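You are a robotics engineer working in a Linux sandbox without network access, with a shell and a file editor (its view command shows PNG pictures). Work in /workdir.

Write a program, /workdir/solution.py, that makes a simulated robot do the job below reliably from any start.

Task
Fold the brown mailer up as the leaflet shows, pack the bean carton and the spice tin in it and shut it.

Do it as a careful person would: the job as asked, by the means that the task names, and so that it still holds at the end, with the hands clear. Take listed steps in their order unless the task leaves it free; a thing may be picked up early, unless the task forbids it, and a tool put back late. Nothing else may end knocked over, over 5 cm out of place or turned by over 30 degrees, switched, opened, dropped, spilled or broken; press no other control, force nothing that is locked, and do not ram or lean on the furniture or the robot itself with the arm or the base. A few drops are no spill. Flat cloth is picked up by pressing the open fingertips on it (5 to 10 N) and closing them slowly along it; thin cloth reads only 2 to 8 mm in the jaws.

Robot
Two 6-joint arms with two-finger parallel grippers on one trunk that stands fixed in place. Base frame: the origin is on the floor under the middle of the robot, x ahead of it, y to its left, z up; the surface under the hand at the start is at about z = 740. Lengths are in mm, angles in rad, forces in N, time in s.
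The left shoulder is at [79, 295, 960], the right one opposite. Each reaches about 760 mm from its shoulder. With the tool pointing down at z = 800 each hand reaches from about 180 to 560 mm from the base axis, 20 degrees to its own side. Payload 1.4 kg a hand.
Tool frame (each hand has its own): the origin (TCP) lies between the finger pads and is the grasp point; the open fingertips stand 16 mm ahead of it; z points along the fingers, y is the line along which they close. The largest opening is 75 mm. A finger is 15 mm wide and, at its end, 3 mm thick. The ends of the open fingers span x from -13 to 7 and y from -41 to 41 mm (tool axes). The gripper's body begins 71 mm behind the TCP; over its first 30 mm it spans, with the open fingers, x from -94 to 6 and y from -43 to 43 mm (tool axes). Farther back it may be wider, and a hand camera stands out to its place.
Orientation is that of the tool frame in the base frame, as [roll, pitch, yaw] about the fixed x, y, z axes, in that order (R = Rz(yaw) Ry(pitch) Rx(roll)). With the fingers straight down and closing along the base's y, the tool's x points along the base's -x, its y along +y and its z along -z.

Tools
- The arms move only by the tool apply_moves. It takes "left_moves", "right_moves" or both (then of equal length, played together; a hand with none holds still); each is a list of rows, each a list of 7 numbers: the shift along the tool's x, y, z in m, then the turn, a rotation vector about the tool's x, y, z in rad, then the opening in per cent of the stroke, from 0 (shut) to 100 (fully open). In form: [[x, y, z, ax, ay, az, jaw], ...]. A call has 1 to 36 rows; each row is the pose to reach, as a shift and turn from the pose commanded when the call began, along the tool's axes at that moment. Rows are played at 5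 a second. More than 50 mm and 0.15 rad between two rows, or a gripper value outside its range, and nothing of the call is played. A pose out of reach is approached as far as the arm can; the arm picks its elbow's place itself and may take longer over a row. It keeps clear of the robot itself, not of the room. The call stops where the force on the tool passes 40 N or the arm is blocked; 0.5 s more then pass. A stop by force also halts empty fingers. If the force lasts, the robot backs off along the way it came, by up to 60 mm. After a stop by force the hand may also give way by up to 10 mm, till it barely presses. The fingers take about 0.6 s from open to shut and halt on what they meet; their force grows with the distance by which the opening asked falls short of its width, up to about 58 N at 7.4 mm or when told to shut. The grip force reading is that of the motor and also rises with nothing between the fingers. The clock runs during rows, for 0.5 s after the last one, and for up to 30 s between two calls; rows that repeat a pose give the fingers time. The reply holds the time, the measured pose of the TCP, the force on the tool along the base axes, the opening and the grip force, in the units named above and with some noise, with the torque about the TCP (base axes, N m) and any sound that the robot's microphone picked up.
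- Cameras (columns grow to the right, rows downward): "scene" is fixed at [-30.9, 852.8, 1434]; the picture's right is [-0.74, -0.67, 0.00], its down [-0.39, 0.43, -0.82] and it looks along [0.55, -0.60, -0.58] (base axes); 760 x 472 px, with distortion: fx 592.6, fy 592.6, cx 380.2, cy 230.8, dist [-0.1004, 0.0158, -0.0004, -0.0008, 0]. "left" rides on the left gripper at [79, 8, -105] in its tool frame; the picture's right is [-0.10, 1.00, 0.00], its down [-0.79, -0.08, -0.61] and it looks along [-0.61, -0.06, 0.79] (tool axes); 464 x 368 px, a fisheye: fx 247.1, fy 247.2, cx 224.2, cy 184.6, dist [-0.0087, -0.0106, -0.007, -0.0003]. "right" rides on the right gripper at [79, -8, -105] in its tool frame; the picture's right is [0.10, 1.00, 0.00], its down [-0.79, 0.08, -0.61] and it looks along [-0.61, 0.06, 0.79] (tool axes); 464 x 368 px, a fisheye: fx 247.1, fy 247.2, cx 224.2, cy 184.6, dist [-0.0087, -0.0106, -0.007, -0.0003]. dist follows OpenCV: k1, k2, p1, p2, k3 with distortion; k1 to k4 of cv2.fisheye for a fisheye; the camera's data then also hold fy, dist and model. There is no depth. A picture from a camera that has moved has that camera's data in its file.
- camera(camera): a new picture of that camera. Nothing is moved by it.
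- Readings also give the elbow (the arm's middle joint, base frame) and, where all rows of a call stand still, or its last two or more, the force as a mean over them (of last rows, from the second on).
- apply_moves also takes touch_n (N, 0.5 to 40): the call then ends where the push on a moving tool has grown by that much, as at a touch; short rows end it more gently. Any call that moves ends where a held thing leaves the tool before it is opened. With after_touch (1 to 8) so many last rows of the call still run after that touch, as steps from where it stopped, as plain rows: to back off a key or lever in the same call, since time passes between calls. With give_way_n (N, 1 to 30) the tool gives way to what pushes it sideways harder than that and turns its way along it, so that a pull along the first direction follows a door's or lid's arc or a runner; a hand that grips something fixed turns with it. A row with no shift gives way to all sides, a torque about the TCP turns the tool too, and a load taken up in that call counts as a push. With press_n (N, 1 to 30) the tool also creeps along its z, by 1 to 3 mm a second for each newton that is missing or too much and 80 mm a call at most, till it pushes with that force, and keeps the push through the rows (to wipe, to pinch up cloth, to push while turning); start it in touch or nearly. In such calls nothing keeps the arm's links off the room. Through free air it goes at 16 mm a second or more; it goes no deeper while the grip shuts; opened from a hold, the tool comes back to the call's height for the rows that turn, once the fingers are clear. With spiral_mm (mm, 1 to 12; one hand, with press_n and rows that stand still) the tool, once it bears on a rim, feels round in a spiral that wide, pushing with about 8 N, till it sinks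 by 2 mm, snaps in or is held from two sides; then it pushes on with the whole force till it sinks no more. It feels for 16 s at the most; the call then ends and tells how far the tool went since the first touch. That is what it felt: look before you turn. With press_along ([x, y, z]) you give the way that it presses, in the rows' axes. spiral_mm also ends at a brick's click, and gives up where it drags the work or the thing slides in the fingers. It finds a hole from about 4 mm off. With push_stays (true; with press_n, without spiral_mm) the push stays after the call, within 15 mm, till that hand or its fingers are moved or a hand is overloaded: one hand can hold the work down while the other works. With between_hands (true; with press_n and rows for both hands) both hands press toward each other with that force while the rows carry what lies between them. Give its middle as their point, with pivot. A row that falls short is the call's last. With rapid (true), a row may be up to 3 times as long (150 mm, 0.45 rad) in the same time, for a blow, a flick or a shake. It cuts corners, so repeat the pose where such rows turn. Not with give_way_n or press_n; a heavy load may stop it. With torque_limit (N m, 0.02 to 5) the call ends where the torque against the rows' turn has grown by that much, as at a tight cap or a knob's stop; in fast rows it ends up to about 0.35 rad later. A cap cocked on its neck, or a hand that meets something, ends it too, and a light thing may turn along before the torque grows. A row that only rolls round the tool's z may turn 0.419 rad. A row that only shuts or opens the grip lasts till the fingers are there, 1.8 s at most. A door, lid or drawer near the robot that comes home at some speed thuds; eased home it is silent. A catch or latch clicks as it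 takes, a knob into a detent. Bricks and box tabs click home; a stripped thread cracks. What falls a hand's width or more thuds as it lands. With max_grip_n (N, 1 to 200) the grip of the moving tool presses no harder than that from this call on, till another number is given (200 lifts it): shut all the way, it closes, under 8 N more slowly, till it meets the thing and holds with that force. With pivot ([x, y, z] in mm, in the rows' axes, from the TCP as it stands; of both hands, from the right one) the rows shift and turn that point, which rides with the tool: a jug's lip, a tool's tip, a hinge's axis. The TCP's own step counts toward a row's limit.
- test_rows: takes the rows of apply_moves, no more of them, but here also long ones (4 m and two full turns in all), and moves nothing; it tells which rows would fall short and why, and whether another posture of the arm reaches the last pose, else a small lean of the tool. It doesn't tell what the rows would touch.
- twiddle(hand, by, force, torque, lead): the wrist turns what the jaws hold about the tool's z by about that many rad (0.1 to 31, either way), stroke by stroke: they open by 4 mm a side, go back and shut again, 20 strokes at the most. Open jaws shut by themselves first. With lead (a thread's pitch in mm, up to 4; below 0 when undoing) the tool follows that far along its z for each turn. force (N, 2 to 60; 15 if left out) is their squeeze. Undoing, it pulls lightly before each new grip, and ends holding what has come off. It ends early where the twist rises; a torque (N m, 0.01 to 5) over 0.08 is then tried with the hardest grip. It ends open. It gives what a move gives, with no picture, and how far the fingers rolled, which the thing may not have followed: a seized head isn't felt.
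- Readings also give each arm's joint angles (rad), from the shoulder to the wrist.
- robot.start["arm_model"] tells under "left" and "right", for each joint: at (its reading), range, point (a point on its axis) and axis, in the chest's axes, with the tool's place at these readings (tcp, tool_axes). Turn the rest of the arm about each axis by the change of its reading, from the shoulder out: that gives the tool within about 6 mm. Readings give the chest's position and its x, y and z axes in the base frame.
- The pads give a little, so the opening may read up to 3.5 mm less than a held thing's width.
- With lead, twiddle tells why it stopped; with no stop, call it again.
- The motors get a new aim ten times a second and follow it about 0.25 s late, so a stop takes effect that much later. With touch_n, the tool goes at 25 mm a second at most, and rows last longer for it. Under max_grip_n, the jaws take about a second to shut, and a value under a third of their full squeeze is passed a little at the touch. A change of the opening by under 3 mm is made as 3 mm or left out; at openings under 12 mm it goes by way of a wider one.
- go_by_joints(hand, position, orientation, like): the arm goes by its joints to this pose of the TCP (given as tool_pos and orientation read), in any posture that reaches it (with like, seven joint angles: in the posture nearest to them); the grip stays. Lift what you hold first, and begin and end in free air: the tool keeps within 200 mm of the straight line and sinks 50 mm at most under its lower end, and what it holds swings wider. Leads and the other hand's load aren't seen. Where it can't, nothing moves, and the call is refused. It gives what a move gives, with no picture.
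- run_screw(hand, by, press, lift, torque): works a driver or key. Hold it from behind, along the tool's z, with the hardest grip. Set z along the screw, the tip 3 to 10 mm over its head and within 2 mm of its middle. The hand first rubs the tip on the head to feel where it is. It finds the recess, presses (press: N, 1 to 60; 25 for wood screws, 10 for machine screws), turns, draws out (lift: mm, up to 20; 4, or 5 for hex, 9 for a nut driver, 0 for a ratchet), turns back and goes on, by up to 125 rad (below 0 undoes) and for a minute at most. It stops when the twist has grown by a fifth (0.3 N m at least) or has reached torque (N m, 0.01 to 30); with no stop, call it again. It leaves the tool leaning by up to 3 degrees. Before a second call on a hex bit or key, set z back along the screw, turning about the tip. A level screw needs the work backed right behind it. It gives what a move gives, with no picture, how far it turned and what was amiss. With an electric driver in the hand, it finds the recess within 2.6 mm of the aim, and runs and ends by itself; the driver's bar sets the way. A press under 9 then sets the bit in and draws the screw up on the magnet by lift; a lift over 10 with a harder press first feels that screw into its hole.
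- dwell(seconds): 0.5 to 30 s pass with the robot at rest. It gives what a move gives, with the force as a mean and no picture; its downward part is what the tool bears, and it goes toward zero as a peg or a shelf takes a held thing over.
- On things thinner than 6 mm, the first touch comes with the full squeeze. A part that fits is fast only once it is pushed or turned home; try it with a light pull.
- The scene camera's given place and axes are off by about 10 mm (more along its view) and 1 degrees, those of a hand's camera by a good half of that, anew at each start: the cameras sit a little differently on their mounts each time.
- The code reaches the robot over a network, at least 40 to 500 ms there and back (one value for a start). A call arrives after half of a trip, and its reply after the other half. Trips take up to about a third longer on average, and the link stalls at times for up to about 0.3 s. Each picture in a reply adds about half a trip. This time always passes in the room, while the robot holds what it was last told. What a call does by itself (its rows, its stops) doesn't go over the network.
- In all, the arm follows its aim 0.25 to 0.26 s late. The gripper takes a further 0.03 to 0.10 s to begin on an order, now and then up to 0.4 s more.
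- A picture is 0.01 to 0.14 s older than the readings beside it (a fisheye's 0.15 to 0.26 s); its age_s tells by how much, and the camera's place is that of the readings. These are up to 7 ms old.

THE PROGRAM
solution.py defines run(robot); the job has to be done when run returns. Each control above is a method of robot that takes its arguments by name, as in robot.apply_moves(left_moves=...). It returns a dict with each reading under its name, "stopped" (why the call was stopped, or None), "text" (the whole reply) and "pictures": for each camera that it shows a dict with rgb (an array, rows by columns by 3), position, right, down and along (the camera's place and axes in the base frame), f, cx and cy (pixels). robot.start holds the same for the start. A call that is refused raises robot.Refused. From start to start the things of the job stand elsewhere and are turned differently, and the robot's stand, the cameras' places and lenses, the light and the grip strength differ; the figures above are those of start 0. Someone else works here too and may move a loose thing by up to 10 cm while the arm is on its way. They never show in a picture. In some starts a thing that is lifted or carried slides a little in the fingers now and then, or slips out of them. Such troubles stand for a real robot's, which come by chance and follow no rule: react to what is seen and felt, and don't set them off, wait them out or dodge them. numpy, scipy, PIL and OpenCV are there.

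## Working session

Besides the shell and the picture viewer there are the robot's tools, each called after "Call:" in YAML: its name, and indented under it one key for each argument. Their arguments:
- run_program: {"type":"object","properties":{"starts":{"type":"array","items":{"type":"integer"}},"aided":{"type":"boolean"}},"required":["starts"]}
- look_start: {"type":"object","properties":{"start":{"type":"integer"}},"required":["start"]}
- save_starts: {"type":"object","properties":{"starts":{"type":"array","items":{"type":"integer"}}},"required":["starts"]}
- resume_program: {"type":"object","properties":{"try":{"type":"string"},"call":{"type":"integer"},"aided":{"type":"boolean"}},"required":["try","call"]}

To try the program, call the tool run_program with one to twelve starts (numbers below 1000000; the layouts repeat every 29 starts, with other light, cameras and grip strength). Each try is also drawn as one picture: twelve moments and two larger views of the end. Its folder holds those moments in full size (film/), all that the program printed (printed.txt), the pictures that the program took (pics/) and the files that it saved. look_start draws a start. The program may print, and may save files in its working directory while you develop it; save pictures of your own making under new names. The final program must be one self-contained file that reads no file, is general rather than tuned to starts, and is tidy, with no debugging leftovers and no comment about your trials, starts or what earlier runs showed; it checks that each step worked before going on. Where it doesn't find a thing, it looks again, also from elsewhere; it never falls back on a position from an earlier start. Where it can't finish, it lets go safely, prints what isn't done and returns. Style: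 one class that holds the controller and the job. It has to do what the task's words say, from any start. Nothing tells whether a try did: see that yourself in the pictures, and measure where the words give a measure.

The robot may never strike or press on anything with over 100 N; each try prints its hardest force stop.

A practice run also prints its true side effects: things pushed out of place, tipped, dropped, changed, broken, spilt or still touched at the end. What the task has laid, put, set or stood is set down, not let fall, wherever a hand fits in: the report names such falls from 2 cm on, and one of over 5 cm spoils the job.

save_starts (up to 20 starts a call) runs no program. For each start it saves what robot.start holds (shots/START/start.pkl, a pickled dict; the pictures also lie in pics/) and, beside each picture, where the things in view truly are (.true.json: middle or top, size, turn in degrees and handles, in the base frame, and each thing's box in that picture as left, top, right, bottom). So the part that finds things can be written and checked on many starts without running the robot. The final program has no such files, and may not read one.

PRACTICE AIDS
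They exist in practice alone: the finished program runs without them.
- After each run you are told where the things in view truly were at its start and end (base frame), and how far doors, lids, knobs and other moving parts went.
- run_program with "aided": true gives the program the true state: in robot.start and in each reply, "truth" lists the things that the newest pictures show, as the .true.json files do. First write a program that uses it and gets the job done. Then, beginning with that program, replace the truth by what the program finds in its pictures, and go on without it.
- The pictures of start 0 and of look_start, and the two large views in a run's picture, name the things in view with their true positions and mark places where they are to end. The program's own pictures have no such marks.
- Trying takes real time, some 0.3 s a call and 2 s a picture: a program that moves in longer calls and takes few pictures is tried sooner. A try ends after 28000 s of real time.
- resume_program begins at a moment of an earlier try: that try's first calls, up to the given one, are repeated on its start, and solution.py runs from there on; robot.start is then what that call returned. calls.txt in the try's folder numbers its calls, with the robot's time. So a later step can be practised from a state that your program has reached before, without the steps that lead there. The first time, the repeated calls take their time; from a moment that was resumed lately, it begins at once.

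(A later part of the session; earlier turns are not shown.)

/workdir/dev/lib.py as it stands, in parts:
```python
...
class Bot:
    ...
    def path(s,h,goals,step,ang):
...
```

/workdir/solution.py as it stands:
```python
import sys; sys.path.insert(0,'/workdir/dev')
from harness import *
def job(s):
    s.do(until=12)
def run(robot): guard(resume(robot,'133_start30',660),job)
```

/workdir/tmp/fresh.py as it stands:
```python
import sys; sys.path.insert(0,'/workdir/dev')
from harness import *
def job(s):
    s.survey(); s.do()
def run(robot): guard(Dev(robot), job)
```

```bash
cd /workdir; cat src/50_job.py
```

```text
    # ---- Moving the blank

    def slide(self, goal, push=13):
        """Drag the blank toward the goal under two fingertips, which go farther as they slip on it."""
        beyond = nudged(goal, *.17 * (goal - self.box)[:2, 3], .17 * wrap(yaw_of(goal) - yaw_of(self.box)))
        end, ways = self.plan_slide(self.route(self.box, beyond, MAILER.points))
        for hand in HANDS:
            first = ways[hand][0]
            self.jump(hand, shifted(first, 50 * UP))
            self.land(hand, first)
            self.play({hand: [first._replace(force=-push * UP)]})
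            ways[hand] = [b._replace(force=push * (.45 * (b.tip - a.tip) / max(norm(b.tip - a.tip), 2) - UP))
                          for a, b in zip(ways[hand], ways[hand][1:])]
        for first in range(0, len(ways['left']), 4):
            self.play({hand: ways[hand][first:first + 4] for hand in HANDS}, step=8, hold=1)
            for hand in HANDS:
                height = apply(self.tool_pose(hand), TIP)[2] - TABLE - 3 + .07 * push
                self.arms[hand].shift = self.arms[hand].shift - np.clip(height, -1.5, 1.5) * UP
        self.box = nudged(end, *.2 * (self.box - end)[:2, 3], .2 * wrap(yaw_of(self.box) - yaw_of(end)))
        for hand in HANDS:
            self.let_up(hand, 60)

    # ---- Folding

    def pry(self, axes, edge, inward, hinge, push, lift, upto, follow=0):
        """Raise a panel that lies flat by the friction of a fingertip pushed against its edge."""
        edge, inward, hinge = vec(*edge, 0), vec(*inward, 0), vec(*hinge, 0)
        before = edge - 10 * inward
        self.jump(self.worker, self.way(axes, before + 25 * UP, gap=0))
        self.land(self.worker, self.way(axes, before))
        height = 2
        for inset in (-10, -4, 3, 5):
            self.work(self.way(axes, edge + inset * inward + height * UP), step=5, hold=1)
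            height += .7 * (1.3 - self.tip(self.worker)[2])
        self.work(*[self.way(axes, edge + 3 * inward - UP, share * push * inward - 3 * UP)
                    for share in (0, 0, .33, .67, 1)], hold=1)
        ways = []
        for angle in range(0, upto + 1, 2):
            swing = hinged(hinge, np.cross(UP, inward), angle)
            point = apply(swing, edge + .5 * UP)
            force = swing[:3, :3] @ (push * inward + lift * min(1, angle / 18) * UP)
            turned = spin(follow * unspin(swing[:3, :3])) @ axes
            ways.append(self.way(turned, point + 3 * inward, force))
        self.work(*ways)
        self.work(self.way(turned, point - 8 * inward + 5 * UP),
                  self.way(turned, before + (point[2] + 5) * UP), step=20)

    def on_wall(self, end, angle, reach=58, depth=None, force=1):
        """A way with the fingertips at the outer face of the back (end 1) or the front wall."""
        c, s = cos_sin(angle)
        outward, inward = vec(0, end * c, s), vec(0, -end * s, c)
        depth = np.interp(angle, [70, 130], [4.5, 2]) if depth is None else depth
        tip = vec(28 * (end < 0), end * 61.7, 1.5) + reach * outward - depth * inward
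        if end > 0:
            axes = across(np.interp(angle, [12, 25, 50, 70, 136, 155], [62, 66, 66, 58, 44, 28]),
                          np.interp(angle, [65, 110], [22, 12]))
        else:
            axes = across(np.interp(angle, [60, 136], [-55, -46]), 15)
        load = np.interp(angle, [105, 132, 144], [300, 500, 900] if end > 0 else [300, 300, 650])
        drag = np.interp(angle, [128, OVER, 152], [0, .45, .15]) * (end > 0)
        return self.way(axes, np.maximum(tip, (-np.inf, -np.inf, 2)),
                        force * load / reach * (inward - drag * outward), 0)

    def wall_angle(self, end):
        """The angle of a wall, as told by the fingertips that press on it."""
        _, y, z = self.tip(self.worker) - vec(0, end * 61.7, 1.5)
        return np.degrees(np.arctan2(z, end * y) - np.arcsin(2 / np.hypot(y, z)))

    def raise_wall(self, end):
        """Get behind a wall that stands off the table, and push it well past upright."""
        rest = self.folds[WALLS[end]]
        start = min(70, rest)
        behind = self.on_wall(end, max(0, start - 12), 95, 12, 0)
        self.jump(self.worker, shifted(behind, 25 * UP * (end < 0)))
        self.work(behind, self.on_wall(end, start, 58, 14, 0), step=15)
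        for angles in np.array_split(np.linspace(start, OVER, 16), 4):
            self.work(*[self.on_wall(end, a, force=np.interp(a, [rest, 125], [.2, 1])) for a in angles], hold=1)

    def crease_wall(self, end, target=153):
        """Press a raised wall down to the target, so that it will spring back to upright."""
        angle = OVER
        for _ in range(8):
            short = target - self.wall_angle(end)
            if short < 1.5 or norm(self.read_force(self.worker)) > 26:
                break
            angles = angle + np.linspace(0, min(5, short + 1), 4)[1:]
            self.work(*[self.on_wall(end, a) for a in angles], hold=1)
            angle = angles[-1]
        self.folds[WALLS[end]] = min(86, .647 * (self.wall_angle(end) - 18))
        self.work(self.on_wall(end, OVER), step=6)

    def release_wall(self, end):
        self.work(*[self.on_wall(end, a, force=np.interp(a, [90, 150], [0, .8])) for a in range(130, 80, -10)],
                  self.on_wall(end, 70, 70, 25, 0))

    def bend_front(self, target):
        """Reach under the lid and tip the floor up, so that the pinned front wall takes a set."""
        def lifting(angle, force=0):
            swing = hinged(vec(0, -61.6, 1.5), (1, 0, 0), angle)
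            return self.way(across(62, 22), apply(swing, (0, 116, -2)), force * swing[:3, 2])

        self.work(*[self.way(across(lean, 22), (0, y, z)) for lean, y, z in UNDER_LID], step=15)
        for angles in np.array_split(np.arange(5, target + 1, 5), 4):
            self.work(*[lifting(a, 2) for a in angles], hold=1)
        self.work(*[lifting(a) for a in range(target, 4, -10)])

    def carry(self, goal):
        """Slide the half-folded mailer to the goal by its front wall."""
        c, s = cos_sin(self.folds['front'])
        grip = vec(25, -61.6 - 42 * c, 42 * s)
        axes = across(0, next((tilt for tilt in (15, 22, 29) if self.reaches(
            self.worker, self.way(across(0, tilt), grip + 70 * UP), .1)), 36))
        self.jump(self.worker, self.way(axes, grip + 70 * UP, gap=36))
        self.work(self.way(axes, grip), hold=1)
        self.work(self.way(axes, grip, gap=0), hold=3, max_grip_n=20)
        self.settle(self.worker)
        arm = self.arms[self.worker]
        held = inv(self.box) @ pose(arm.way.axes, arm.way.tip + arm.shift + 3 * UP)
        points = placed(MAILER, list(panel_frames(self.folds).values()))
        poses = [frame @ held for frame in self.route(self.box, goal, points)]
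        ways = [Way(frame[:3, :3], frame[:3, 3], np.zeros(3), 0) for frame in poses]
        self.work(*ways, hold=2)
        self.box = goal
        self.work(ways[-1]._replace(tip=ways[-1].tip - 3 * UP, gap=36), hold=3, max_grip_n=200)
        self.let_up(self.worker, 70)

    def fold_ear(self, end, target):
        """Sweep the front (end -1) or the back ear in and past square, low over the floor."""
        axes = aim(135, 47) @ rz(106) if end > 0 else aim(160, 52) @ rz(76)

        def behind(angle):
            c, s = cos_sin(angle)
            return self.way(axes, (100 + 44 * c + 5 * s, end * (64 - 44 * s + 6 * c), 16))

        self.jump(self.worker, self.way(axes, (195, end * 114, 45), gap=0))
        self.work(self.way(axes, (180, end * 114, 15)), self.way(axes, (128, end * 114, 15)))
        self.work(*[behind(a) for a in [*range(-50, target, 20), target]], step=12, hold=1)
        self.work(behind(110), self.way(axes, (130, end * 10, 25)), self.way(axes, (205, end * 10, 70)))

    def draw_upright(self, end):
        """Pull a long wall in by its ear, so that the ear does not stand out over the side wall."""
        def on_ear(angle, gap, push=0, back=0):
            swing = hinged(vec(0, end * 61.7, 1.5), (end, 0, 0), angle - 90)
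            axes = swing[:3, :3] @ along(0, 46 if end > 0 else 22)
            tip = apply(swing, (100, 28 if end > 0 else -22, 33)) - back * axes[:, 2]
            return self.way(axes, tip, push * vec(0, -.6 * end, -.8), gap)

        rest = np.clip(self.folds[WALLS[end]], 72, 88)
        self.jump(self.worker, on_ear(rest, 36, back=70))
        self.work(on_ear(rest, 36), hold=1)
        self.work(on_ear(rest, 0), hold=4, max_grip_n=25)
        self.work(on_ear(92, 0, 8), step=3, hold=2)
        self.work(on_ear(88, 0))
        self.let_go(36)
        self.work(on_ear(88, 36, back=70))

    def roll_side(self):
        """Raise a side wall, roll its inner wall over the ears and pinch the two together."""
        def finger(x, z, lean, force=(0, 0, 0), gap=0):
            return self.way(along(lean, 25), vec(x, -8, z) + ry(lean) @ (gap / 2, 0, 0), force, gap)

        def on_outer(angle):
            c, s = cos_sin(angle)
            reach, depth = np.interp(angle, [30, 70], [118, 110]), np.interp(angle, [20, 45], [12, 3])
            return finger(103.3 + reach * c + depth * s, max(3, 1.5 + reach * s - depth * c), 58,
                          2.2 * vec(-s, 0, c), np.interp(angle, [45, 90], [0, 58]))

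        def on_inner(angle):
            c, s = cos_sin(angle)
            x, z = 103.3 - 42 * s + 3 * c, 69.5 + 42 * c + 3 * s
            return finger(x, z, min(58, np.degrees(np.arctan2(z - 55, 111 - x))),
                          np.interp(angle, [70, 110], [5, 3]) * vec(-c * (c > 0), 0, -s),
                          min(58, np.hypot(z - 55, 111 - x)))

        side = self.mirror[0]
        if self.folds['ridge', side] + self.folds['inner', side] > 60:
            self.jump(self.worker, finger(180, 75, 56, gap=58))
            self.work(finger(111, 87, 56, gap=58), *map(on_inner, (40, 55, 70)), step=12)
        else:
            under = np.clip(self.height(('inner', side)) - 13, 4, 9)
            self.jump(self.worker, finger(262, 30, 45))
            self.work(finger(262, under + 2, 58), finger(222, under, 58), step=15)
            self.work(*map(on_outer, range(10, 91, 10)), step=15)
            self.work(*map(on_inner, range(10, 71, 15)), step=12)
        self.work(*map(on_inner, range(80, 111, 10)), step=12)
        for x, z, gap in ((64, 46, 46), (68, 40, 43), (72, 32, 40), (76, 24, 36)):
            self.work(finger(x, z, 0, -3 * UP, gap), step=8, hold=1)
            if self.read_force(self.worker)[2] > 11:
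                break
        self.work(finger(x, z, 0, gap=gap)._replace(gap=0), hold=4, max_grip_n=25)
        self.work(self.way(along(0, 25), (100, -8, z)), hold=2)
        if self.read_gap(self.worker) > 33:
            raise Snag('the inner wall has caught on the ears')

    def press_ridge(self, side, gap, limit):
        """From astride a rolled wall, press on its top with the palm, up to the limit or a click."""
        axes, y, z, clicks = along(0, 46), 28, 21, self.tabs[side]
        self.let_go(max(12, self.read_gap(self.worker)) + 5)
        self.work(self.way(axes, (100, y, 27)), step=8)
        self.work(self.way(axes, (100, y, 24), gap=gap), hold=5, max_grip_n=200 if gap else 14)
        for _ in range(14):
            _, drag, push = self.box[:3, :3].T @ self.read_force(self.worker)
            if push > limit or self.tabs[side] > clicks:
                break
            if self.read_gap(self.worker) < gap - .8:
                self.let_go(15)
                self.work(self.way(axes, (100, y, z), gap=gap), hold=4)
            y, z = y + np.clip(.6 * drag, -5, 2) * (push > 6), z - np.interp(push, [6, 30], [3.5, 1.5])
            self.work(self.way(axes, (100, y, z)), step=3, hold=1)
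        self.work(self.way(axes, (100, y, min(z + 8, 22))), self.way(axes, (100, 28, 22)), step=5)

    def press_tabs(self, side):
        """Press the tabs into their slots; one that rests on its slot's rim needs a squeeze as well."""
        for gap, limit in ((10, 27), (0, 29), (10, 33), (0, 33)):
            if not self.tabs[side]:
                self.press_ridge(side, gap, limit)
        self.press_ridge(side, 10, 26)
        self.let_go(36)
        self.work(self.way(along(0, 25), (100, -8, 110)))
```

```bash
cd /workdir; cat src/60_close.py
```

```text
    # ---- Packing

    def holding(self, item, place, grip):
        """The way of the open hand round the item, with its lower fingertip on the table."""
        return Way(place[:3, :3] @ grip, place[:3, 3] + abs(grip[2, 1]) * STROKE / 2 * UP, np.zeros(3), STROKE)

    def handles(self, item, place, *grips):
        """Whether the hand can take the item from the place with one of the grips."""
        return any(all(self.reaches(item.hand, shifted(self.holding(item, place, grip), height * UP))
                       for height in (0, 70)) for grip in grips)

    def choose_grip(self, item, tilts):
        """Tool axes in the item's frame with which the hand can take it across its width, or None."""
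        grips = (rz(flip) @ rx(lean) @ aim(0, tilt)
                 for lean, tilt, flip in product((0, 8, -8), tilts, (0, 180)))
        return next((grip for grip in grips if self.handles(item, self.places[item], grip)), None)

    def find(self, item):
        """Look for the item if its place is not known."""
        for hand in (item.hand, *HANDS):
            if self.places[item] is None:
                self.places[item] = self.locate(item, self.look_around(hand, SURVEY[:2] + SURVEY[-1:]), self.area)
        if self.places[item] is None:
            raise Snag(f'the {item.name} is not to be seen')

    def holds(self, item):
        return abs(self.read_gap(item.hand) - item.size[1]) < 7

    def pick(self, item, tilts):
        """Take the item with the fingers at one of the tilts; gives the grip."""
        hand = item.hand
        for _ in range(8):
            searched = self.places[item] is None
            self.find(item)
            place, grip = self.places[item], self.choose_grip(item, tilts)
            if grip is None:
                raise Snag(f'the {item.name} is out of reach')
            above = shifted(self.holding(item, place, grip), 60 * UP)
            self.jump(hand, above)
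            self.play({hand: [above]}, hold=2, max_grip_n=200)
            seen = self.locate(item, [self.view(hand)], grown(covered([place], [footprint(item)]), 120))
            seen = self.places[item] = place if seen is None and searched else seen
            if seen is None:
                continue
            if (seen[:3, 0] @ place[:3, 0]) < 0:
                seen = self.places[item] = nudged(seen, 0, 0, 180)
            if norm(seen[:3, 3] - place[:3, 3]) > 15 or abs(wrap(yaw_of(seen) - yaw_of(place))) > 8:
                continue
            if self.grasp(item, self.holding(item, seen, grip)):
                return grip
        raise Snag(f'the {item.name} cannot be picked up')

    def grasp(self, item, goal):
        """Come down round the item, making up for what the joints trail by, and lift it a little."""
        hand, way = item.hand, goal
        for height in (42, 33):
            self.play({hand: [shifted(way, height * UP)]}, hold=1)
            way = shifted(way, .8 * (goal.tip - apply(self.tool_pose(hand), TIP)) * (1, 1, 0))
        self.play({hand: [shifted(way, (item.size[2] - 8) * UP)]}, step=6, hold=1)
        if self.read_force(hand)[2] < 9:
            self.land(hand, way)
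            self.play({hand: [shifted(way, 3 * UP)]})
            self.play({hand: [shifted(way, 3 * UP)._replace(gap=0)]}, hold=4, max_grip_n=item.squeeze)
            self.play({hand: [shifted(way, 25 * UP)._replace(gap=0)]}, step=8)
            if self.holds(item):
                return True
            self.play({hand: [shifted(way, 6 * UP)._replace(gap=0), shifted(way, 6 * UP)]}, hold=2)
        self.play({hand: [shifted(way, 60 * UP)]}, max_grip_n=200)
        return False

    def make_sure(self, item):
        if not self.holds(item):
            self.places[item] = None
            raise Snag(f'the {item.name} has slipped from the fingers')

    def set_down(self, item, spot, grip):
        way = self.holding(item, spot, grip)
        self.play({item.hand: [shifted(way, 25 * UP)._replace(gap=0)]})
        self.make_sure(item)
        self.play({item.hand: [shifted(way, 4 * UP)._replace(gap=0)]}, step=6, hold=1)
        self.play({item.hand: [shifted(way, 4 * UP)]}, hold=3, max_grip_n=200)
        self.play({item.hand: [shifted(way, 70 * UP)]})
        self.places[item] = spot

    def overhang(self, item):
        """How far the held item's middle lies ahead of the fingertips, as the hand's camera sees it."""
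        view, grip = self.view(item.hand), aim(0, item.tilt)
        held = inv(pose(grip, 3 * UP - grip @ TIP) @ self.arms[item.hand].mount)
        change, agreed = fit_edges([(likeness(view, item.colour), block(item))],
                                   lambda change: [(view.lens, [held @ twist(change)])],
                                   vec(10, 1, 3, .08, .1, .02), (40, 24, 12, 6, 4))
        return change[0] if agreed > .25 else 0

    def stow(self, item):
        """Set the item that its hand holds down on the mailer's floor."""
        self.assign(item.hand)
        x, y, yaw = item.berth
        axes = rz(yaw) @ rx(item.lean) @ aim(0, item.tilt)
        low = 6 + item.size[1] / 2 * cos_sin(abs(item.lean))[1]
        self.jump(item.hand, self.way(axes, (np.sign(x) * 200, -30, 130)), 60)
        self.make_sure(item)
        x, y, _ = vec(x, y, 0) - rz(yaw)[:, 0] * self.overhang(item)
        above = [self.way(axes, tip) for tip in
                 (vec(.8 * x, -36, 125), vec(.85 * x, -12, 90), vec(.95 * x, y - 10, 40))]
        self.work(*above, self.way(axes, (x, y, low + 5)), step=15)
        self.make_sure(item)
        self.work(self.way(axes, (x, y, 10)), step=4, hold=1)
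        self.work(self.way(axes, (x, y, 10), gap=item.size[1] + 8), hold=3, max_grip_n=200)
        self.work(*above[::-1], step=15)

    # ---- Shutting

    def outside(self, flap, angle, gap, push=1, off=3.5):
        """A way with the front finger's tip at the outer face of a wing or of the tuck."""
        upright = max(0, cos_sin(angle)[0])
        lean = flap.lean * push * upright
        frame = panel_frames({**self.folds, 'lid': self.folds['lid'] + lean, flap.name: angle})[flap.name]
        lid = rx(90 + max(3, self.folds['lid']) + 9 * upright)
        spot = vec(*flap.spot, -off) - (0, np.interp(angle, [24, 60, 100, 130], [0, 1, 1, .4]) * flap.inset, 0)
        return self.way(lid @ in_plane(np.interp(angle, [60, 130], flap.slants)),
                        apply(frame, spot) - lid[:, 2] * gap / 2,
                        flap.push * push * (frame[:3, 2] - .7 * (flap is WING) * upright * frame[:3, 0]), gap)

    def pinching(self, flap, angle):
        """A way with one fingertip on the flap, and the other one behind the lid."""
        frames = panel_frames({**self.folds, flap.name: angle})
        x, y, height = apply(inv(frames['lid']) @ frames[flap.name], (*flap.spot, 0))
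        return self.way(frames['lid'][:3, :3] @ in_plane(flap.slants[1]),
                        apply(frames['lid'], (x, y, height / 2)), gap=height + 3)

    def fold_flap(self, flap, target):
        """Sweep a flap of the lid in with one finger, then pinch it toward the lid with both."""
        def sweeping(angle, push, off=3.5):
            return self.outside(flap, angle, np.interp(angle, [30, 80], [0, 62]), push, off)

        rest = max(0, self.folds[('wing', self.mirror[0]) if flap is WING else flap.name])
        clear = sweeping(min(rest, 60), 0, 25 - min(rest, 60) / 5)
        self.jump(self.worker, shifted(clear, -50 * clear.axes[:, 2]))
        self.work(clear)
        angles = np.r_[min(rest, 96):121:12]
        for pair in np.array_split(angles, (len(angles) + 1) // 2):
            self.work(*[sweeping(a, np.clip((a - rest) / (18 + 2 * rest), 0, 1)) for a in pair], step=10, hold=1)
        for angle in np.linspace(130, target, 3):
            self.work(self.pinching(flap, angle), step=5, hold=2)

    def leave_flap(self, flap):
        clear = self.outside(flap, 60, 62, 0, 12)
        self.work(self.outside(flap, 125, 56, .5), hold=2, max_grip_n=200)
        self.work(self.outside(flap, 95, 62, 0), clear, step=12)
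        self.work(shifted(clear, -70 * clear.axes[:, 2]))

    def on_wing(self, lid, x=74, y=203, slant=74):
        """A way with the helping hand astride the lid, or the flat wing at its own side."""
        frame = panel_frames({**self.folds, 'lid': lid})['lid']
        axes = frame[:3, :3] if x < 100 else rx(90 + max(3, lid))
        return self.way(axes @ in_plane(-slant) @ rz(180), apply(frame, (-x, y, 0)), gap=50)

    def to_lid(self):
        return [self.on_wing(self.folds['lid'], *spot) for spot in ((180, 260, 50), (140, 230, 55), ())]

    def clamp_lid(self):
        ways = self.to_lid()
        self.jump(self.helper, ways[0])
        self.help(*ways, hold=1)
        self.help(ways[-1]._replace(gap=0), hold=3, max_grip_n=50)
        if not 1 < self.read_gap(self.helper) < 8:
            raise Snag('the fingers have missed the lid')
        self.pinned = .1

    def unclamp_lid(self):
        ways, self.pinned = self.to_lid(), None
        self.help(ways[-1]._replace(gap=0))
        self.help(ways[-1], hold=2, max_grip_n=200)
        self.help(*ways[::-1])

    def bend_lid(self, target, rest=6):
        """Bend the clamped lid forward, bearing down through it so that the box stays."""
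        def bearing(lid):
            force = rx(90 + lid) @ vec(0, -9, np.interp(lid, [rest, target], [0, 3]))
            return self.on_wing(lid)._replace(gap=0, force=self.box[:3, :3] @ force)

        self.help(*map(bearing, np.linspace(self.folds['lid'], target, 8)), step=8, hold=2)
        self.help(*map(bearing, np.linspace(target, rest, 6)), step=8)
        self.folds['lid'] = rest

    def spreading(self, angle, back=0, push=0):
        """A way with the inner finger at the inner face of the wing's free edge."""
        frames = panel_frames({**self.folds, WING.name: angle})
        axes = aim(120, 68)
        edge = apply(frames[WING.name], (149, 188, 1.5))
        outward = unit(axes[:, 1] * axes[0, 1])
        return self.way(axes, edge + (20 - back) * axes[:, 2] + 25 * outward, push * outward, 50)

    def spread_wings(self, target):
        """Bend both wings outward at once, so that they come to rest square."""
        def both(*poses):
            ways = {}
            for hand, side in zip(HANDS, (-1, 1)):
                self.assign(hand, side)
                ways[hand] = [self.spreading(*p) for p in poses]
            return ways

        for hand, ways in both((45, 60)).items():
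            self.jump(hand, ways[0])
        self.play(both((45, 60), (112, 38), (112, 0)), hold=1)
        for angle in (100, 94, target):
            self.play(both((angle, 0, .5)), step=6, hold=2)
        self.play(both((100, 0), (100, 38), (45, 60)), step=12)
        self.folds.update({('wing', side): 92 for side in SIDES})

    def cornering(self, lid, tuck, reach=36, ease=0):
        """A way with one fingertip on the tuck and the other one on the lid's back."""
        frames = panel_frames({**self.folds, 'back': 90, 'lid': lid, 'tuck': tuck})
        axes = rx(90 + .35 * max(lid, 10)) @ in_plane(np.interp(lid, [10, 60], [45, 25]))
        front, closing = apply(frames['tuck'], (0, 249.3 + reach, -2.5)), axes[:, 1]
        gap = ease + (apply(inv(frames['lid']), front)[2] + 1.5) / (closing @ frames['lid'][:3, 2])
        return self.way(axes, front - closing * gap / 2, gap=gap)

    def on_lid(self, lid, push=2):
        """A way with the open hand's rear fingertip on the lid, near its front edge."""
        axes = rx(110) @ in_plane(25)
        frame = panel_frames({**self.folds, 'back': 90, 'lid': lid})['lid']
        return self.way(axes, apply(frame, (0, 212, -2)) + axes[:, 1] * 35, -push * UP, 70)

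    def lead_tuck(self):
        """Bend the tuck in between two fingertips, and bring the lid down till it is behind the front wall."""
        lid, tuck = self.folds['lid'], self.folds['tuck']
        first = self.cornering(lid, tuck, ease=25)
        self.jump(self.worker, shifted(first, 25 * UP))
        self.work(first, step=15)
        for share in (.33, .67, 1):
            self.work(self.cornering(lid + share * (30 - lid), tuck + share * (126 - tuck), ease=25 - 25 * share),
                      step=8, hold=1)
        for angle in (38, 46, 52, 58, 63, 68):
            self.work(self.cornering(angle, 126), step=8, hold=1)

    def press_lid(self):
        for angle, push in ((70, 2), (76, 2), (82, 2), (86, 3), (90, 4), (92, 5), (92, 7)):
            self.work(self.on_lid(angle, push), step=6, hold=1)
        self.work(self.on_lid(85, 0), step=4, hold=2)
        self.work(self.on_lid(60, 0), hold=5)
```

```bash
cd /workdir; cat src/70_steps.py; cat dev/harness.py
```

```text
    # ---- The steps of the leaflet

    def off(self, goal):
        """How far the mailer is from the goal, counting a degree as 3 mm."""
        return max(norm(goal[:3, 3] - self.box[:3, 3]), 3 * abs(wrap(yaw_of(goal) - yaw_of(self.box))))

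    def laid_out(self):
        return self.off(self.station) < 18 and self.box[0, 3] > STATION - 8

    def lay_out(self):
        """Turn the blank so that its lid points to one hand and its front wall to the other."""
        self.clear_way()
        self.slide(self.station)

    def start_lid(self):
        self.assign(HANDS[self.side > 0], self.side)
        self.pin(PIN, 0, 35, 18)
        self.pry(across(0), (0, 310.5), (0, -1), (0, 61.7), 7, 1.6, 38, .7)
        self.folds['lid'] = 9
        self.unpin()

    def start_walls(self):
        """Bend the stiff creases of both long walls for the first time."""
        self.assign(HANDS[self.side > 0], self.side)
        flat = self.folds['front'] < 10
        self.pin(PIN, 0, -74 if flat else 35, 16)
        ways = [self.way(across(lean, 22), (0, y, z), gap=0) for lean, y, z in UNDER_LID]
        self.jump(self.worker, ways[0])
        self.work(*ways, step=15)
        if flat:
            self.bend_front(55)
            self.unpin(65)
            self.help(self.way(PIN, (0, 25, 68)))
            self.pinned = self.bear_down(self.helper, self.way(PIN, (0, 35, 3)), 18)
        self.work(*[self.on_wall(1, a, force=np.interp(a, [12, 25], [0, 1]))
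                    for a in range(14, 75, 6)], hold=2)
        self.folds.update(front=18, back=32, lid=24)
        self.work(self.on_wall(1, 20, 85, force=0), self.on_wall(1, 15, 150, force=0))
        self.unpin()

    def fold_back_wall(self):
        """Bend the back wall far over; the pin makes way for the lid while the wall is held down."""
        self.assign(HANDS[self.side > 0], self.side)
        self.pin(PIN, 0, -40, 17)
        self.raise_wall(1)
        push, self.pinned = self.pinned, None
        retreat = [self.way(PIN, (0, y, z)) for y, z in ((-42, 3), (-54, 14), (-98, 14))]
        self.help(*retreat, step=12)
        self.crease_wall(1)
        self.help(*retreat[::-1], retreat[0]._replace(force=-push * UP), step=12)
        self.pinned = push
        self.release_wall(1)
        self.folds.update({('back ear', side): -12 for side in SIDES}, lid=0)
        self.unpin(45)

    def fold_front_wall(self):
        self.assign(HANDS[self.side < 0], self.side)
        self.pin(across(0, 22), 50, 20, 16)
        self.raise_wall(-1)
        self.crease_wall(-1)
        self.release_wall(-1)
        self.folds.update({('front ear', side): -28 for side in SIDES})
        self.unpin(20)

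    def move_box(self, hand, side, goal):
        self.assign(hand, side)
        self.stand_by(self.helper)
        self.carry(goal)

    def take_side(self, side):
        """Put the working hand over a side wall and hold the floor down with the other one."""
        self.assign(HANDS[side > 0], side)
        self.pin(along(-10, 27), -37, -8, 20)

    def fold_ears(self, side):
        self.take_side(side)
        for end, name in ((1, 'back ear'), (-1, 'front ear')):
            if self.folds[name, side] < 75:
                self.fold_ear(end, 170 if end > 0 else 155)
                self.folds[name, side] = 84
        self.unpin(20)

    def start_side_wall(self, side):
        self.take_side(side)
        if not self.rolled(-side):
            for end in WALLS:
                self.draw_upright(end)
        self.pry(along(0, 25), (242, -8), (-1, 0), (103.3, 0), 7, 1.8, 40)
        self.folds.update({('outer', side): 3, ('ridge', side): 12})
        self.unpin(20)

    def rolled(self, side):
        return self.folds['outer', side] > 80 and sum(map(self.folds.get, side_wall(side))) > 250

    def fold_side_wall(self, side):
        self.take_side(side)
        if self.rolled(side):
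            self.jump(self.worker, self.way(along(0, 25), (100, -8, 110), gap=36))
            self.work(self.way(along(0, 25), (100, -8, 26)))
        else:
            self.roll_side()
        self.folds.update(dict.fromkeys([*side_wall(side), *ears(side), *WALLS.values()], 89.7))
        self.press_tabs(side)
        self.unpin(20)

    def pack(self, item):
        if self.choose_grip(item, [item.tilt]) is None:
            around = grown(covered([self.box], [PANELS['floor'][3]]), 110)
            self.park(item, np.minimum(depth_in(around == 0) - depth_in(around), self.table + 10))
        self.stand_by(HANDS[item.hand == 'left'])
        grip = self.pick(item, [item.tilt])
        origin, self.places[item] = self.places[item], None
        try:
            self.play({item.hand: [shifted(self.holding(item, origin, grip), 70 * UP)._replace(gap=0)]})
            self.stow(item)
        except Snag:
            if self.holds(item):
                self.settle(item.hand)
                self.let_up(item.hand, 60)
                self.jump(item.hand, shifted(self.holding(item, origin, grip), 70 * UP)._replace(gap=0), 60)
                self.set_down(item, origin, grip)
            raise

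    def stand_lid_up(self):
        self.assign('left', -1)
        self.clamp_lid()
        self.bend_lid(38)
        self.unclamp_lid()

    def fold_flaps(self):
        """Fold the left wing, and hold the lid by it while the right wing and the tuck are folded."""
        self.assign('left', -1)
        clamp = self.folds['wing', -1] < 60 and self.folds['tuck'] < 45
        if clamp:
            self.clamp_lid()
        self.fold_flap(WING, 160)
        self.work(self.pinching(CLAMP, 158), step=8)
        self.work(self.pinching(CLAMP, 170)._replace(gap=0), hold=4, max_grip_n=45)
        if self.read_gap('left') < 3.5:
            raise Snag('the fingers have lost the wing')
        self.folds['wing', -1] = 160
        if clamp:
            self.unclamp_lid()
        self.assign('right')
        self.pinned = .1
        for flap, target, rest in ((WING, 162, 100), (TUCK, 140, 78)):
            if self.folds[flap.name] < rest - 13:
                self.fold_flap(flap, target)
                self.leave_flap(flap)
                self.folds[flap.name] = rest
        self.pinned = None
        self.stand_by('right')
        self.assign('left', -1)
        self.leave_flap(WING)
        self.folds['wing', -1] = 100

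    def shut(self):
        self.stand_by('left')
        self.assign('right')
        if self.folds['lid'] < 60:
            self.lead_tuck()
        else:
            self.jump(self.worker, self.on_lid(self.folds['lid'] - 20, 0))
        self.press_lid()
        self.folds.update(lid=90, tuck=90)

    def steps(self):
        """The steps, each with whether it is done, what does it and the hinges that it bends."""
        folds = self.folds
        walls, wings = list(WALLS.values()), [('wing', side) for side in SIDES]
        top = ['lid', 'tuck', *wings]
        sided = any(folds['outer', side] > 45 for side in SIDES)
        upright = {wall: sided or folds[wall] > (
            68 if self.off(self.station) > 100 else 84 - 4 * self.tries[f'raise the {wall} wall'])
            for wall in WALLS.values()}
        started = all(upright.values()) or (folds['front'] > 9 and folds['back'] > 19) or folds['back'] > 60
        lifted = started or self.height('tuck') > 14
        closed = folds['lid'] > 60
        steps = [
            Step('lay the blank out', lifted or self.laid_out(), self.lay_out, []),
            Step('lift the lid', lifted, self.start_lid, ['lid']),
            Step('start the long walls', started, self.start_walls, [*walls, 'lid']),
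            Step('raise the back wall', upright['back'], self.fold_back_wall, [*walls, 'lid']),
            Step('raise the front wall', upright['front'], self.fold_front_wall, walls),
            Step('turn the mailer', sided or self.off(self.bench) < 18,
                 partial(self.move_box, HANDS[self.side > 0], self.side, self.bench), walls)]
        steps += [Step(f'fold the {HANDS[side > 0]} ears in', min(map(folds.get, ears(side))) > 68,
                       partial(self.fold_ears, side), walls + ears(side)) for side in SIDES]
        for side in SIDES[::-1]:
            steps += [Step(f'lift the {HANDS[side > 0]} wall',
                           folds['outer', side] > 30 or self.height(('inner', side)) > 13,
                           partial(self.start_side_wall, side), side_wall(side)[:2]),
                      Step(f'roll the {HANDS[side > 0]} wall in', self.rolled(side) and self.tabs[side] > 0,
                           partial(self.fold_side_wall, side), walls + ears(side) + side_wall(side))]
        steps.append(Step('set the box straight', closed or self.off(BERTH) < (35 if self.packed else 16),
                          partial(self.move_box, 'right', 1, BERTH), ['lid']))
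        steps += [Step(f'pack the {item.name}', item in self.packed, partial(self.pack, item), ['lid'])
                  for item in ITEMS]
        return steps + [
            Step('stand the lid up', folds['lid'] > 0 or folds['wing', 1] > 20, self.stand_lid_up, ['lid']),
            Step('fold the flaps of the lid', closed or folds['tuck'] > 65 and min(map(folds.get, wings)) > 80,
                 self.fold_flaps, top),
            Step('set the wings square', closed or max(map(folds.get, wings)) < 96,
                 partial(self.spread_wings, 89), top),
            Step('shut the lid', folds['lid'] > 84, self.shut, top)]

    def attempt(self, act, *arguments):
        """Try something; if it goes wrong, say so and get the hands free."""
        try:
            act(*arguments)
        except (Snag, self.robot.Refused) as snag:
            print(f'Trouble: {snag}')
            self.withdraw()
            return False
        return True

    def advance(self, step):
        """Do the step, and look at what has come of it."""
        self.tries[step.name] += 1
        self.attempt(step.act)
        return any(self.attempt(self.inspect, step.hinges) for _ in range(3))

    def undone(self):
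        return [step for step in self.steps() if not step.done]

    def run(self):
        if not any(self.attempt(self.survey) for _ in range(2)):
            print('Nothing is done: the blank has not been found.')
            return
        while self.undone():
            step = self.undone()[0]
            if self.tries[step.name] >= TRIES or not self.advance(step):
                print('Not done: ' + ', '.join(step.name for step in self.undone()) + '.')
                break
        for hand in HANDS:
            self.attempt(self.stand_by, hand)


def run(robot):
    Packer(robot).run()
import sys,os,glob,pickle,inspect,copy
sys.path.insert(0,'/workdir/dev')
SRC=''.join(open(f).read()+('' if f.endswith(('30_motion.py',)) or int(os.path.basename(f)[:2])>=30 else '\n\n') for f in sorted(glob.glob('/workdir/src/[0-9]*.py')))
open('sol.py','w').write(SRC)
exec(compile(SRC,'sol.py','exec')); del run
np.set_printoptions(precision=1,suppress=True,linewidth=160)
import lib,cal,box as BX
np.set_printoptions(precision=0,suppress=True,linewidth=160)
NAMES={'front wall':'front','back wall':'back','lid':'lid','tuck flap':'tuck'}
for s_,S_ in (('right',1),('left',-1)):
    for a_,c_ in (('front ear',)*2,('back ear',)*2,('lid wing','wing'),('outer wall','outer'),('wall top','ridge'),('inner wall','inner')): NAMES[s_+' '+a_]=(c_,S_)
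SHORT={k:(k if isinstance(k,str) else {'front ear':'fear','back ear':'bear','ridge':'top'}.get(k[0],k[0])+'RL'[k[1]<0]) for k in HINGES}
def tfolds(truth): return {NAMES[n]:t['now'] for n,t in truth.items() if n in NAMES}
def tbox(truth): t=truth['brown mailer']; return flat_pose(*t['centre'][:2],t['yaw'])
class Dev(Packer):
    aided=True; verbose=False; clear=True
    def __init__(s,robot):
        Packer.__init__(s,robot); s.n=0; s.truth={}; s.boot(); s.note(robot.start)
    def boot(s): s.states={}; s.shots=[]; s.trace=open('trace.txt','w'); s.warned=set()
    def note(s,r):
        for t in r.get('truth',[]) or []: s.truth[t['name'].replace('brown mailer ','')]=t
    def snap(s):
        d={k:v for k,v in s.__dict__.items() if k not in('robot','states','shots','trace','warned','table','room','area','rec')}; d['reply']={k:v for k,v in s.reply.items() if k!='pictures'}
        s.states[s.n]=pickle.dumps(d)
    def save(s): s.snap(); s.states['maps']=(s.table,s.room); pickle.dump(s.states,open('states.pkl','wb')); pickle.dump(s.shots,open('shots.pkl','wb')); s.trace.flush()
    def out(s,*a,show=False):
        print(*a,file=s.trace)
        if show or s.verbose: print(*a)
    def call(s,control,**kw):
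        s.n+=1; r=Packer.call(s,control,**kw); s.note(r)
        extra=[l[:130] for l in r['text'].split('\n') if l and not l.startswith(('t:','left_','right_','chest','left joints','right joints','stops so far','hardest press','left picture','right picture','picture'))]
        if extra and control!='camera': s.out('  [%d]'%s.n,extra)
        return r
    def where(s):
        for f in inspect.stack(0)[2:]:
            if f.function not in('play','work','help','jump','land','bear_down','let_up'): return '%s:%d'%(f.function,f.lineno)
    def status(s,tag='',hands=None,show=False):
        o='[%d] %s'%(s.n,tag)
        for h in ([s.worker] if hands is None else hands): o+=' %s(%.0f %.0f %.1f) F(%.0f %.0f %.0f)'%(h[0],*s.tip(h),*(s.box[:3,:3].T@s.read_force(h)*s.mirror))+(' g%.1f/%.0f'%(s.read_gap(h),s.reply[h+'_grip_force']) if s.read_gap(h)>1 else '')
        if 'brown mailer' in s.truth:
            m=s.truth['brown mailer']; b=' | %d %d %d %d%s '%(*m['centre'],m['yaw'],' tilt %s'%m['tilt'] if m['tilt'] else ''); o+=b if show or b!=getattr(s,'lastb',0) else ' | '; s.lastb=b
            f=tfolds(s.truth); old=getattr(s,'shown',{}); o+=' '.join('%s=%.0f'%(SHORT[k],a) for k,a in f.items() if abs(a-old.get(k,0))>(1.5 if not show else -1) and (not show or abs(a)>1))
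            s.shown={k:a if abs(a-old.get(k,0))>1.5 else old.get(k,0) for k,a in f.items()}
        s.out(o,show=show)
    def check(s):
        if not(s.clear and 'brown mailer' in s.truth): return
        ang={SHORT[k]:a for k,a in tfolds(s.truth).items()}; M=tbox(s.truth)
        for h in HANDS:
            for m in BX.check(h,inv(M)@s.tool_pose(h),s.read_gap(h)/.75,ang,M,lim=5,q0=s.read_joints(h)).split(' | '):
                if m and not m.startswith(('tip','fing')) and (h,m) not in s.warned: s.warned.add((h,m)); s.out('     !',h,m)
        g=BX.gap(s.tool_pose('left'),s.tool_pose('right'))
        if -500<g<8: s.out('     ! GAP',g)
    def command(s,arm,way):
        r=Packer.command(s,arm,way); s.rec.append((HANDS[arm is s.arms['right']],arm.q.copy(),way.gap,arm.shift)); return r
    def pathcheck(s,f0,qs,M):
        import coll
        f1=tfolds(s.truth) if s.aided else s.folds; worst={}
        ang={SHORT[k]:a for k,a in f0.items()}; moving={SHORT[k] for k in f0 if abs(f0[k]-f1.get(k,0))>6}
        for n,(p,*_) in BX.PAN.items():
            if p in moving: moving.add(n)
        for i,(h,q,gap,sh) in enumerate(s.rec):
            qs[h]=q; G=inv(M)@pose(origin=sh)@forward(s.arms[h],q)
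            g=coll.gapq(qs['left'],qs['right'])
            if g<12 and g<worst.get('GAP',(99,))[0]: worst['GAP']=(g,apply(G,TIP))
            for m in BX.check(h,G,gap/.75,ang,M,lim=4,q0=q).split(' | '):
                if not m or m.startswith(('tip','fing','UNR')) or m.split()[0].split('-')[-1] in moving: continue
                k,v=m.rsplit(' ',1); k=h[0]+' '+k
                if float(v)<worst.get(k,(999,))[0]: worst[k]=(float(v),apply(G,TIP))
        worst={k:v for k,v in worst.items() if (k,round(v[0])) not in getattr(s,'said',())}; s.said=getattr(s,'said',set())|{(k,round(v[0])) for k,v in worst.items()}
        if worst: s.out('     !',' '.join('%s %.0f@%s'%(k,v,str(p.round()).replace('. ',' ').replace('  ',' ')) for k,(v,p) in worst.items()))
    def play(s,ways,**kw):
        s.snap(); s.rec=[]; f0=dict(tfolds(s.truth) if s.aided else s.folds); qs={h:s.arms[h].q for h in HANDS}
        M=tbox(s.truth) if s.aided else s.box
        try: Packer.play(s,ways,**kw)
        finally:
            if inspect.stack(0)[1].function!='land':
                s.status(s.where(),list(ways))
                if s.clear: s.pathcheck(f0,qs,M)
            s.rec=[]
    def jump(s,*a): s.snap(); s.rec=[]; Packer.jump(s,*a)
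    def land(s,h,w): Packer.land(s,h,w); s.out('   land',h,'%.1f'%s.arms[h].shift[2],s.read_force(h))
    def picture(s,c):
        s.snap(); s.n+=1; r=s.robot.camera(camera=c); s.note(r); p=r['pictures'][c]
        s.shots.append(dict(n=s.n,cam=c,pic=p,truth=copy.deepcopy(s.truth),state=s.states[s.n-1])); return p
    pic=picture
    def tpark(s,name,h,to):
        t=s.truth[name]; c=vec(*t['centre'][:2],743); rad=np.degrees(np.arctan2(c[1]-(300 if h=='left' else -300),c[0]-60))
        R=aim((t['yaw']-rad+90)%180-90+rad,15); W=lambda p,z,g=None: Way(R,vec(p[0],p[1],z),np.zeros(3),g)
        s.jump(h,W(c,800)); s.play({h:[W(c,790,75),W(c,745)]},hold=2); s.play({h:[W(c,745,0)]},hold=3,max_grip_n=12)
        s.play({h:[W(c,790),W(to,790),W(to,750)]},hold=1); s.play({h:[W(to,744)]},step=4,hold=1); s.play({h:[W(to,744,75)]},hold=2,max_grip_n=200); s.play({h:[W(to,830)]})
    def away(s,h): s.jump(h,Way(aim(20 if h=='right' else -20,0),vec(320,300 if h=='left' else -300,880),np.zeros(3),None))
    def peek(s):
        s.box=s.toff@tbox(s.truth); s.folds.update(tfolds(s.truth))
    def calibrate(s,views):
        r=Packer.calibrate(s,views)
        if s.aided: s.toff=s.box@inv(tbox(s.truth))
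        return r
    chop=()
    def view_mailer(s):
        V=Packer.view_mailer(s); s.shots[-1]['track']=(len(V),s.hinges); return V
    def inspect(s,hinges):
        s.hinges=hinges; Packer.inspect(s,hinges)
        if 'brown mailer' in s.truth:
            b=s.toff@tbox(s.truth); t=tfolds(s.truth)
            s.status('track',[]); s.out('   seen off (%.0f %.0f %.1f)'%(*(s.box-b)[:2,3],wrap(yaw_of(s.box)-yaw_of(b))),*['%s %.0f/%.0f'%(SHORT[k],s.folds[k],t[k]) for k in t if k in hinges or abs(s.folds[k]-t[k])>6],*[i.name[-3:] for i in s.packed])
    def work(s,*ways,**kw):
        if sys._getframe(1).f_code.co_name in s.chop and len(ways)>3:
            for i in range(0,len(ways),2): Packer.work(s,*ways[i:i+2],**kw); s.pic('scene')
        else: Packer.work(s,*ways,**kw)
    def attempt(s,act,*a):
        def wrapped(*a):
            try: act(*a)
            except Snag as e:
                import traceback; s.out('SNAG',str(e)[:90],*['%s:%d'%(x.name,x.lineno) for x in traceback.extract_tb(e.__traceback__)[1:] if x.name not in('play','work','help','send','jump')]); raise
        return Packer.attempt(s,wrapped,*a)
    def do(s,until=99,most=99,tries=3):
        """run steps till the first one not done has this index"""
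        s.marks=[]
        for _ in range(most):
            todo=[(i,x) for i,x in enumerate(s.steps()) if not x.done]
            if not todo or todo[0][0]>=until: break
            i,st=todo[0]
            if s.tries[st.name]>=TRIES: raise Snag('again and again: '+st.name)
            s.snap(); s.out('== %d %s [%d]'%(i,st.name,s.n)); s.stage=i; s.marks.append('%d:%d'%(i,s.n))
            if not s.advance(st): raise Snag('no inspection')
def resume(robot,run,n):
    st=pickle.load(open(glob.glob('/workdir/runs/%s*/states.pkl'%run)[0],'rb')); s=Dev.__new__(Dev); s.__dict__.update(__import__('compat').loads(st[n],sys.modules[__name__])); s.robot=robot; s.boot(); s.table,s.room=st['maps']; s.area=s.room>-130; s.rec=[]; s.tabs=Counter(s.__dict__.get('tabs',{})); s.__dict__.setdefault('packed',set()); s.__dict__.setdefault('tries',Counter()); return s
def guard(s,f):
    try: f(s)
    except Snag as e: s.out('SNAG',e,show=True); import traceback; print([(x.name,x.lineno) for x in traceback.extract_tb(e.__traceback__)][3:])
    except Exception as e:
        import traceback; print('CRASH',repr(e)[:200],[(x.name,x.lineno) for x in traceback.extract_tb(e.__traceback__)][2:])
    finally: s.status('end',[],show=True); print(*getattr(s,'marks',[])); s.save()

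class Dry(Dev):
    """No robot: moves are only checked."""
    aided=False; robot=SimpleNamespace(Refused=KeyboardInterrupt)
    def attempt(s,act,*a): act(*a); return True
    def call(s,c,**k): s.n+=1; return dict(stopped=None,text='')
    def snap(s): pass
    def status(s,tag='',*a,**k): s.tag=tag
    def out(s,*a,**k): print(s.tag,*a)
    def tool_pose(s,h): a=s.arms[h]; return pose(origin=a.shift)@forward(a,a.q)
    def read_force(s,h): return np.zeros(3)
    def settle(s,h): pass
    def land(s,h,w): s.play({h:[w]})
    def bear_down(s,h,w,p): s.play({h:[w]}); return p
def dry(run,n,box=None,**folds):
    st=pickle.load(open(glob.glob('/workdir/runs/%s*/states.pkl'%run)[0],'rb')); s=Dry.__new__(Dry); s.__dict__.update(__import__('compat').loads(st[n],sys.modules[__name__])); s.tag=''
    s.folds.update(tfolds(s.truth)); s.box=tbox(s.truth) if box is None else flat_pose(*box)
    for k in HINGES:
        if SHORT[k] in folds: s.folds[k]=folds[SHORT[k]]
    return s
def clearance(s,h,way,skip=('base',),parts_skip=('tip',),**ang):
    """min distance hand-panels, (value,what); None if out of reach"""
    import coll
    q=inverse(s.arms[h],way)
    if q is None: return (-99,'unreach'),None
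    a={SHORT[k]:v for k,v in s.folds.items()}; a.update(ang); G=inv(s.box)@forward(s.arms[h],q); C=coll.centres(h,q)
    parts={k:(apply(G,P),r) for k,(P,r) in BX.handpts((way.gap or 0)/.75).items() if k not in parts_skip}; parts['wrist']=(apply(inv(s.box),C[6:13]),coll.SP[6:13,4]-3)
    o=[((BX.pdist(apply(inv(F),P),BX.PAN[n][3])-r).min(),k+'-'+n) for n,F in BX.panels(a).items() if n not in skip for k,(P,r) in parts.items()]
    o+=[((C[7:,0]-coll.SP[7:,4]).min()-165,'trunk'),(np.degrees(np.abs(s.arms[h].limits.T-q).min())-5,'limit')]
    o+=[((parts[k][0][:,2]-parts[k][1]).min(),k+'-table') for k in ('body','cam','wrist')]
    v=min(o); return (round(v[0]),v[1]),q
```

```bash
cd /workdir; cp tmp/fresh.py solution.py; python3 -c "
import sys; sys.path.insert(0,'dev'); import os; os.chdir('/workdir/tmp'); import harness; print('ok')"
```

```text
Traceback (most recent call last):
  File "<string>", line 2, in <module>
    import sys; sys.path.insert(0,'dev'); import os; os.chdir('/workdir/tmp'); import harness; print('ok')
                                                                               ^^^^^^^^^^^^^^
ModuleNotFoundError: No module named 'harness'
```

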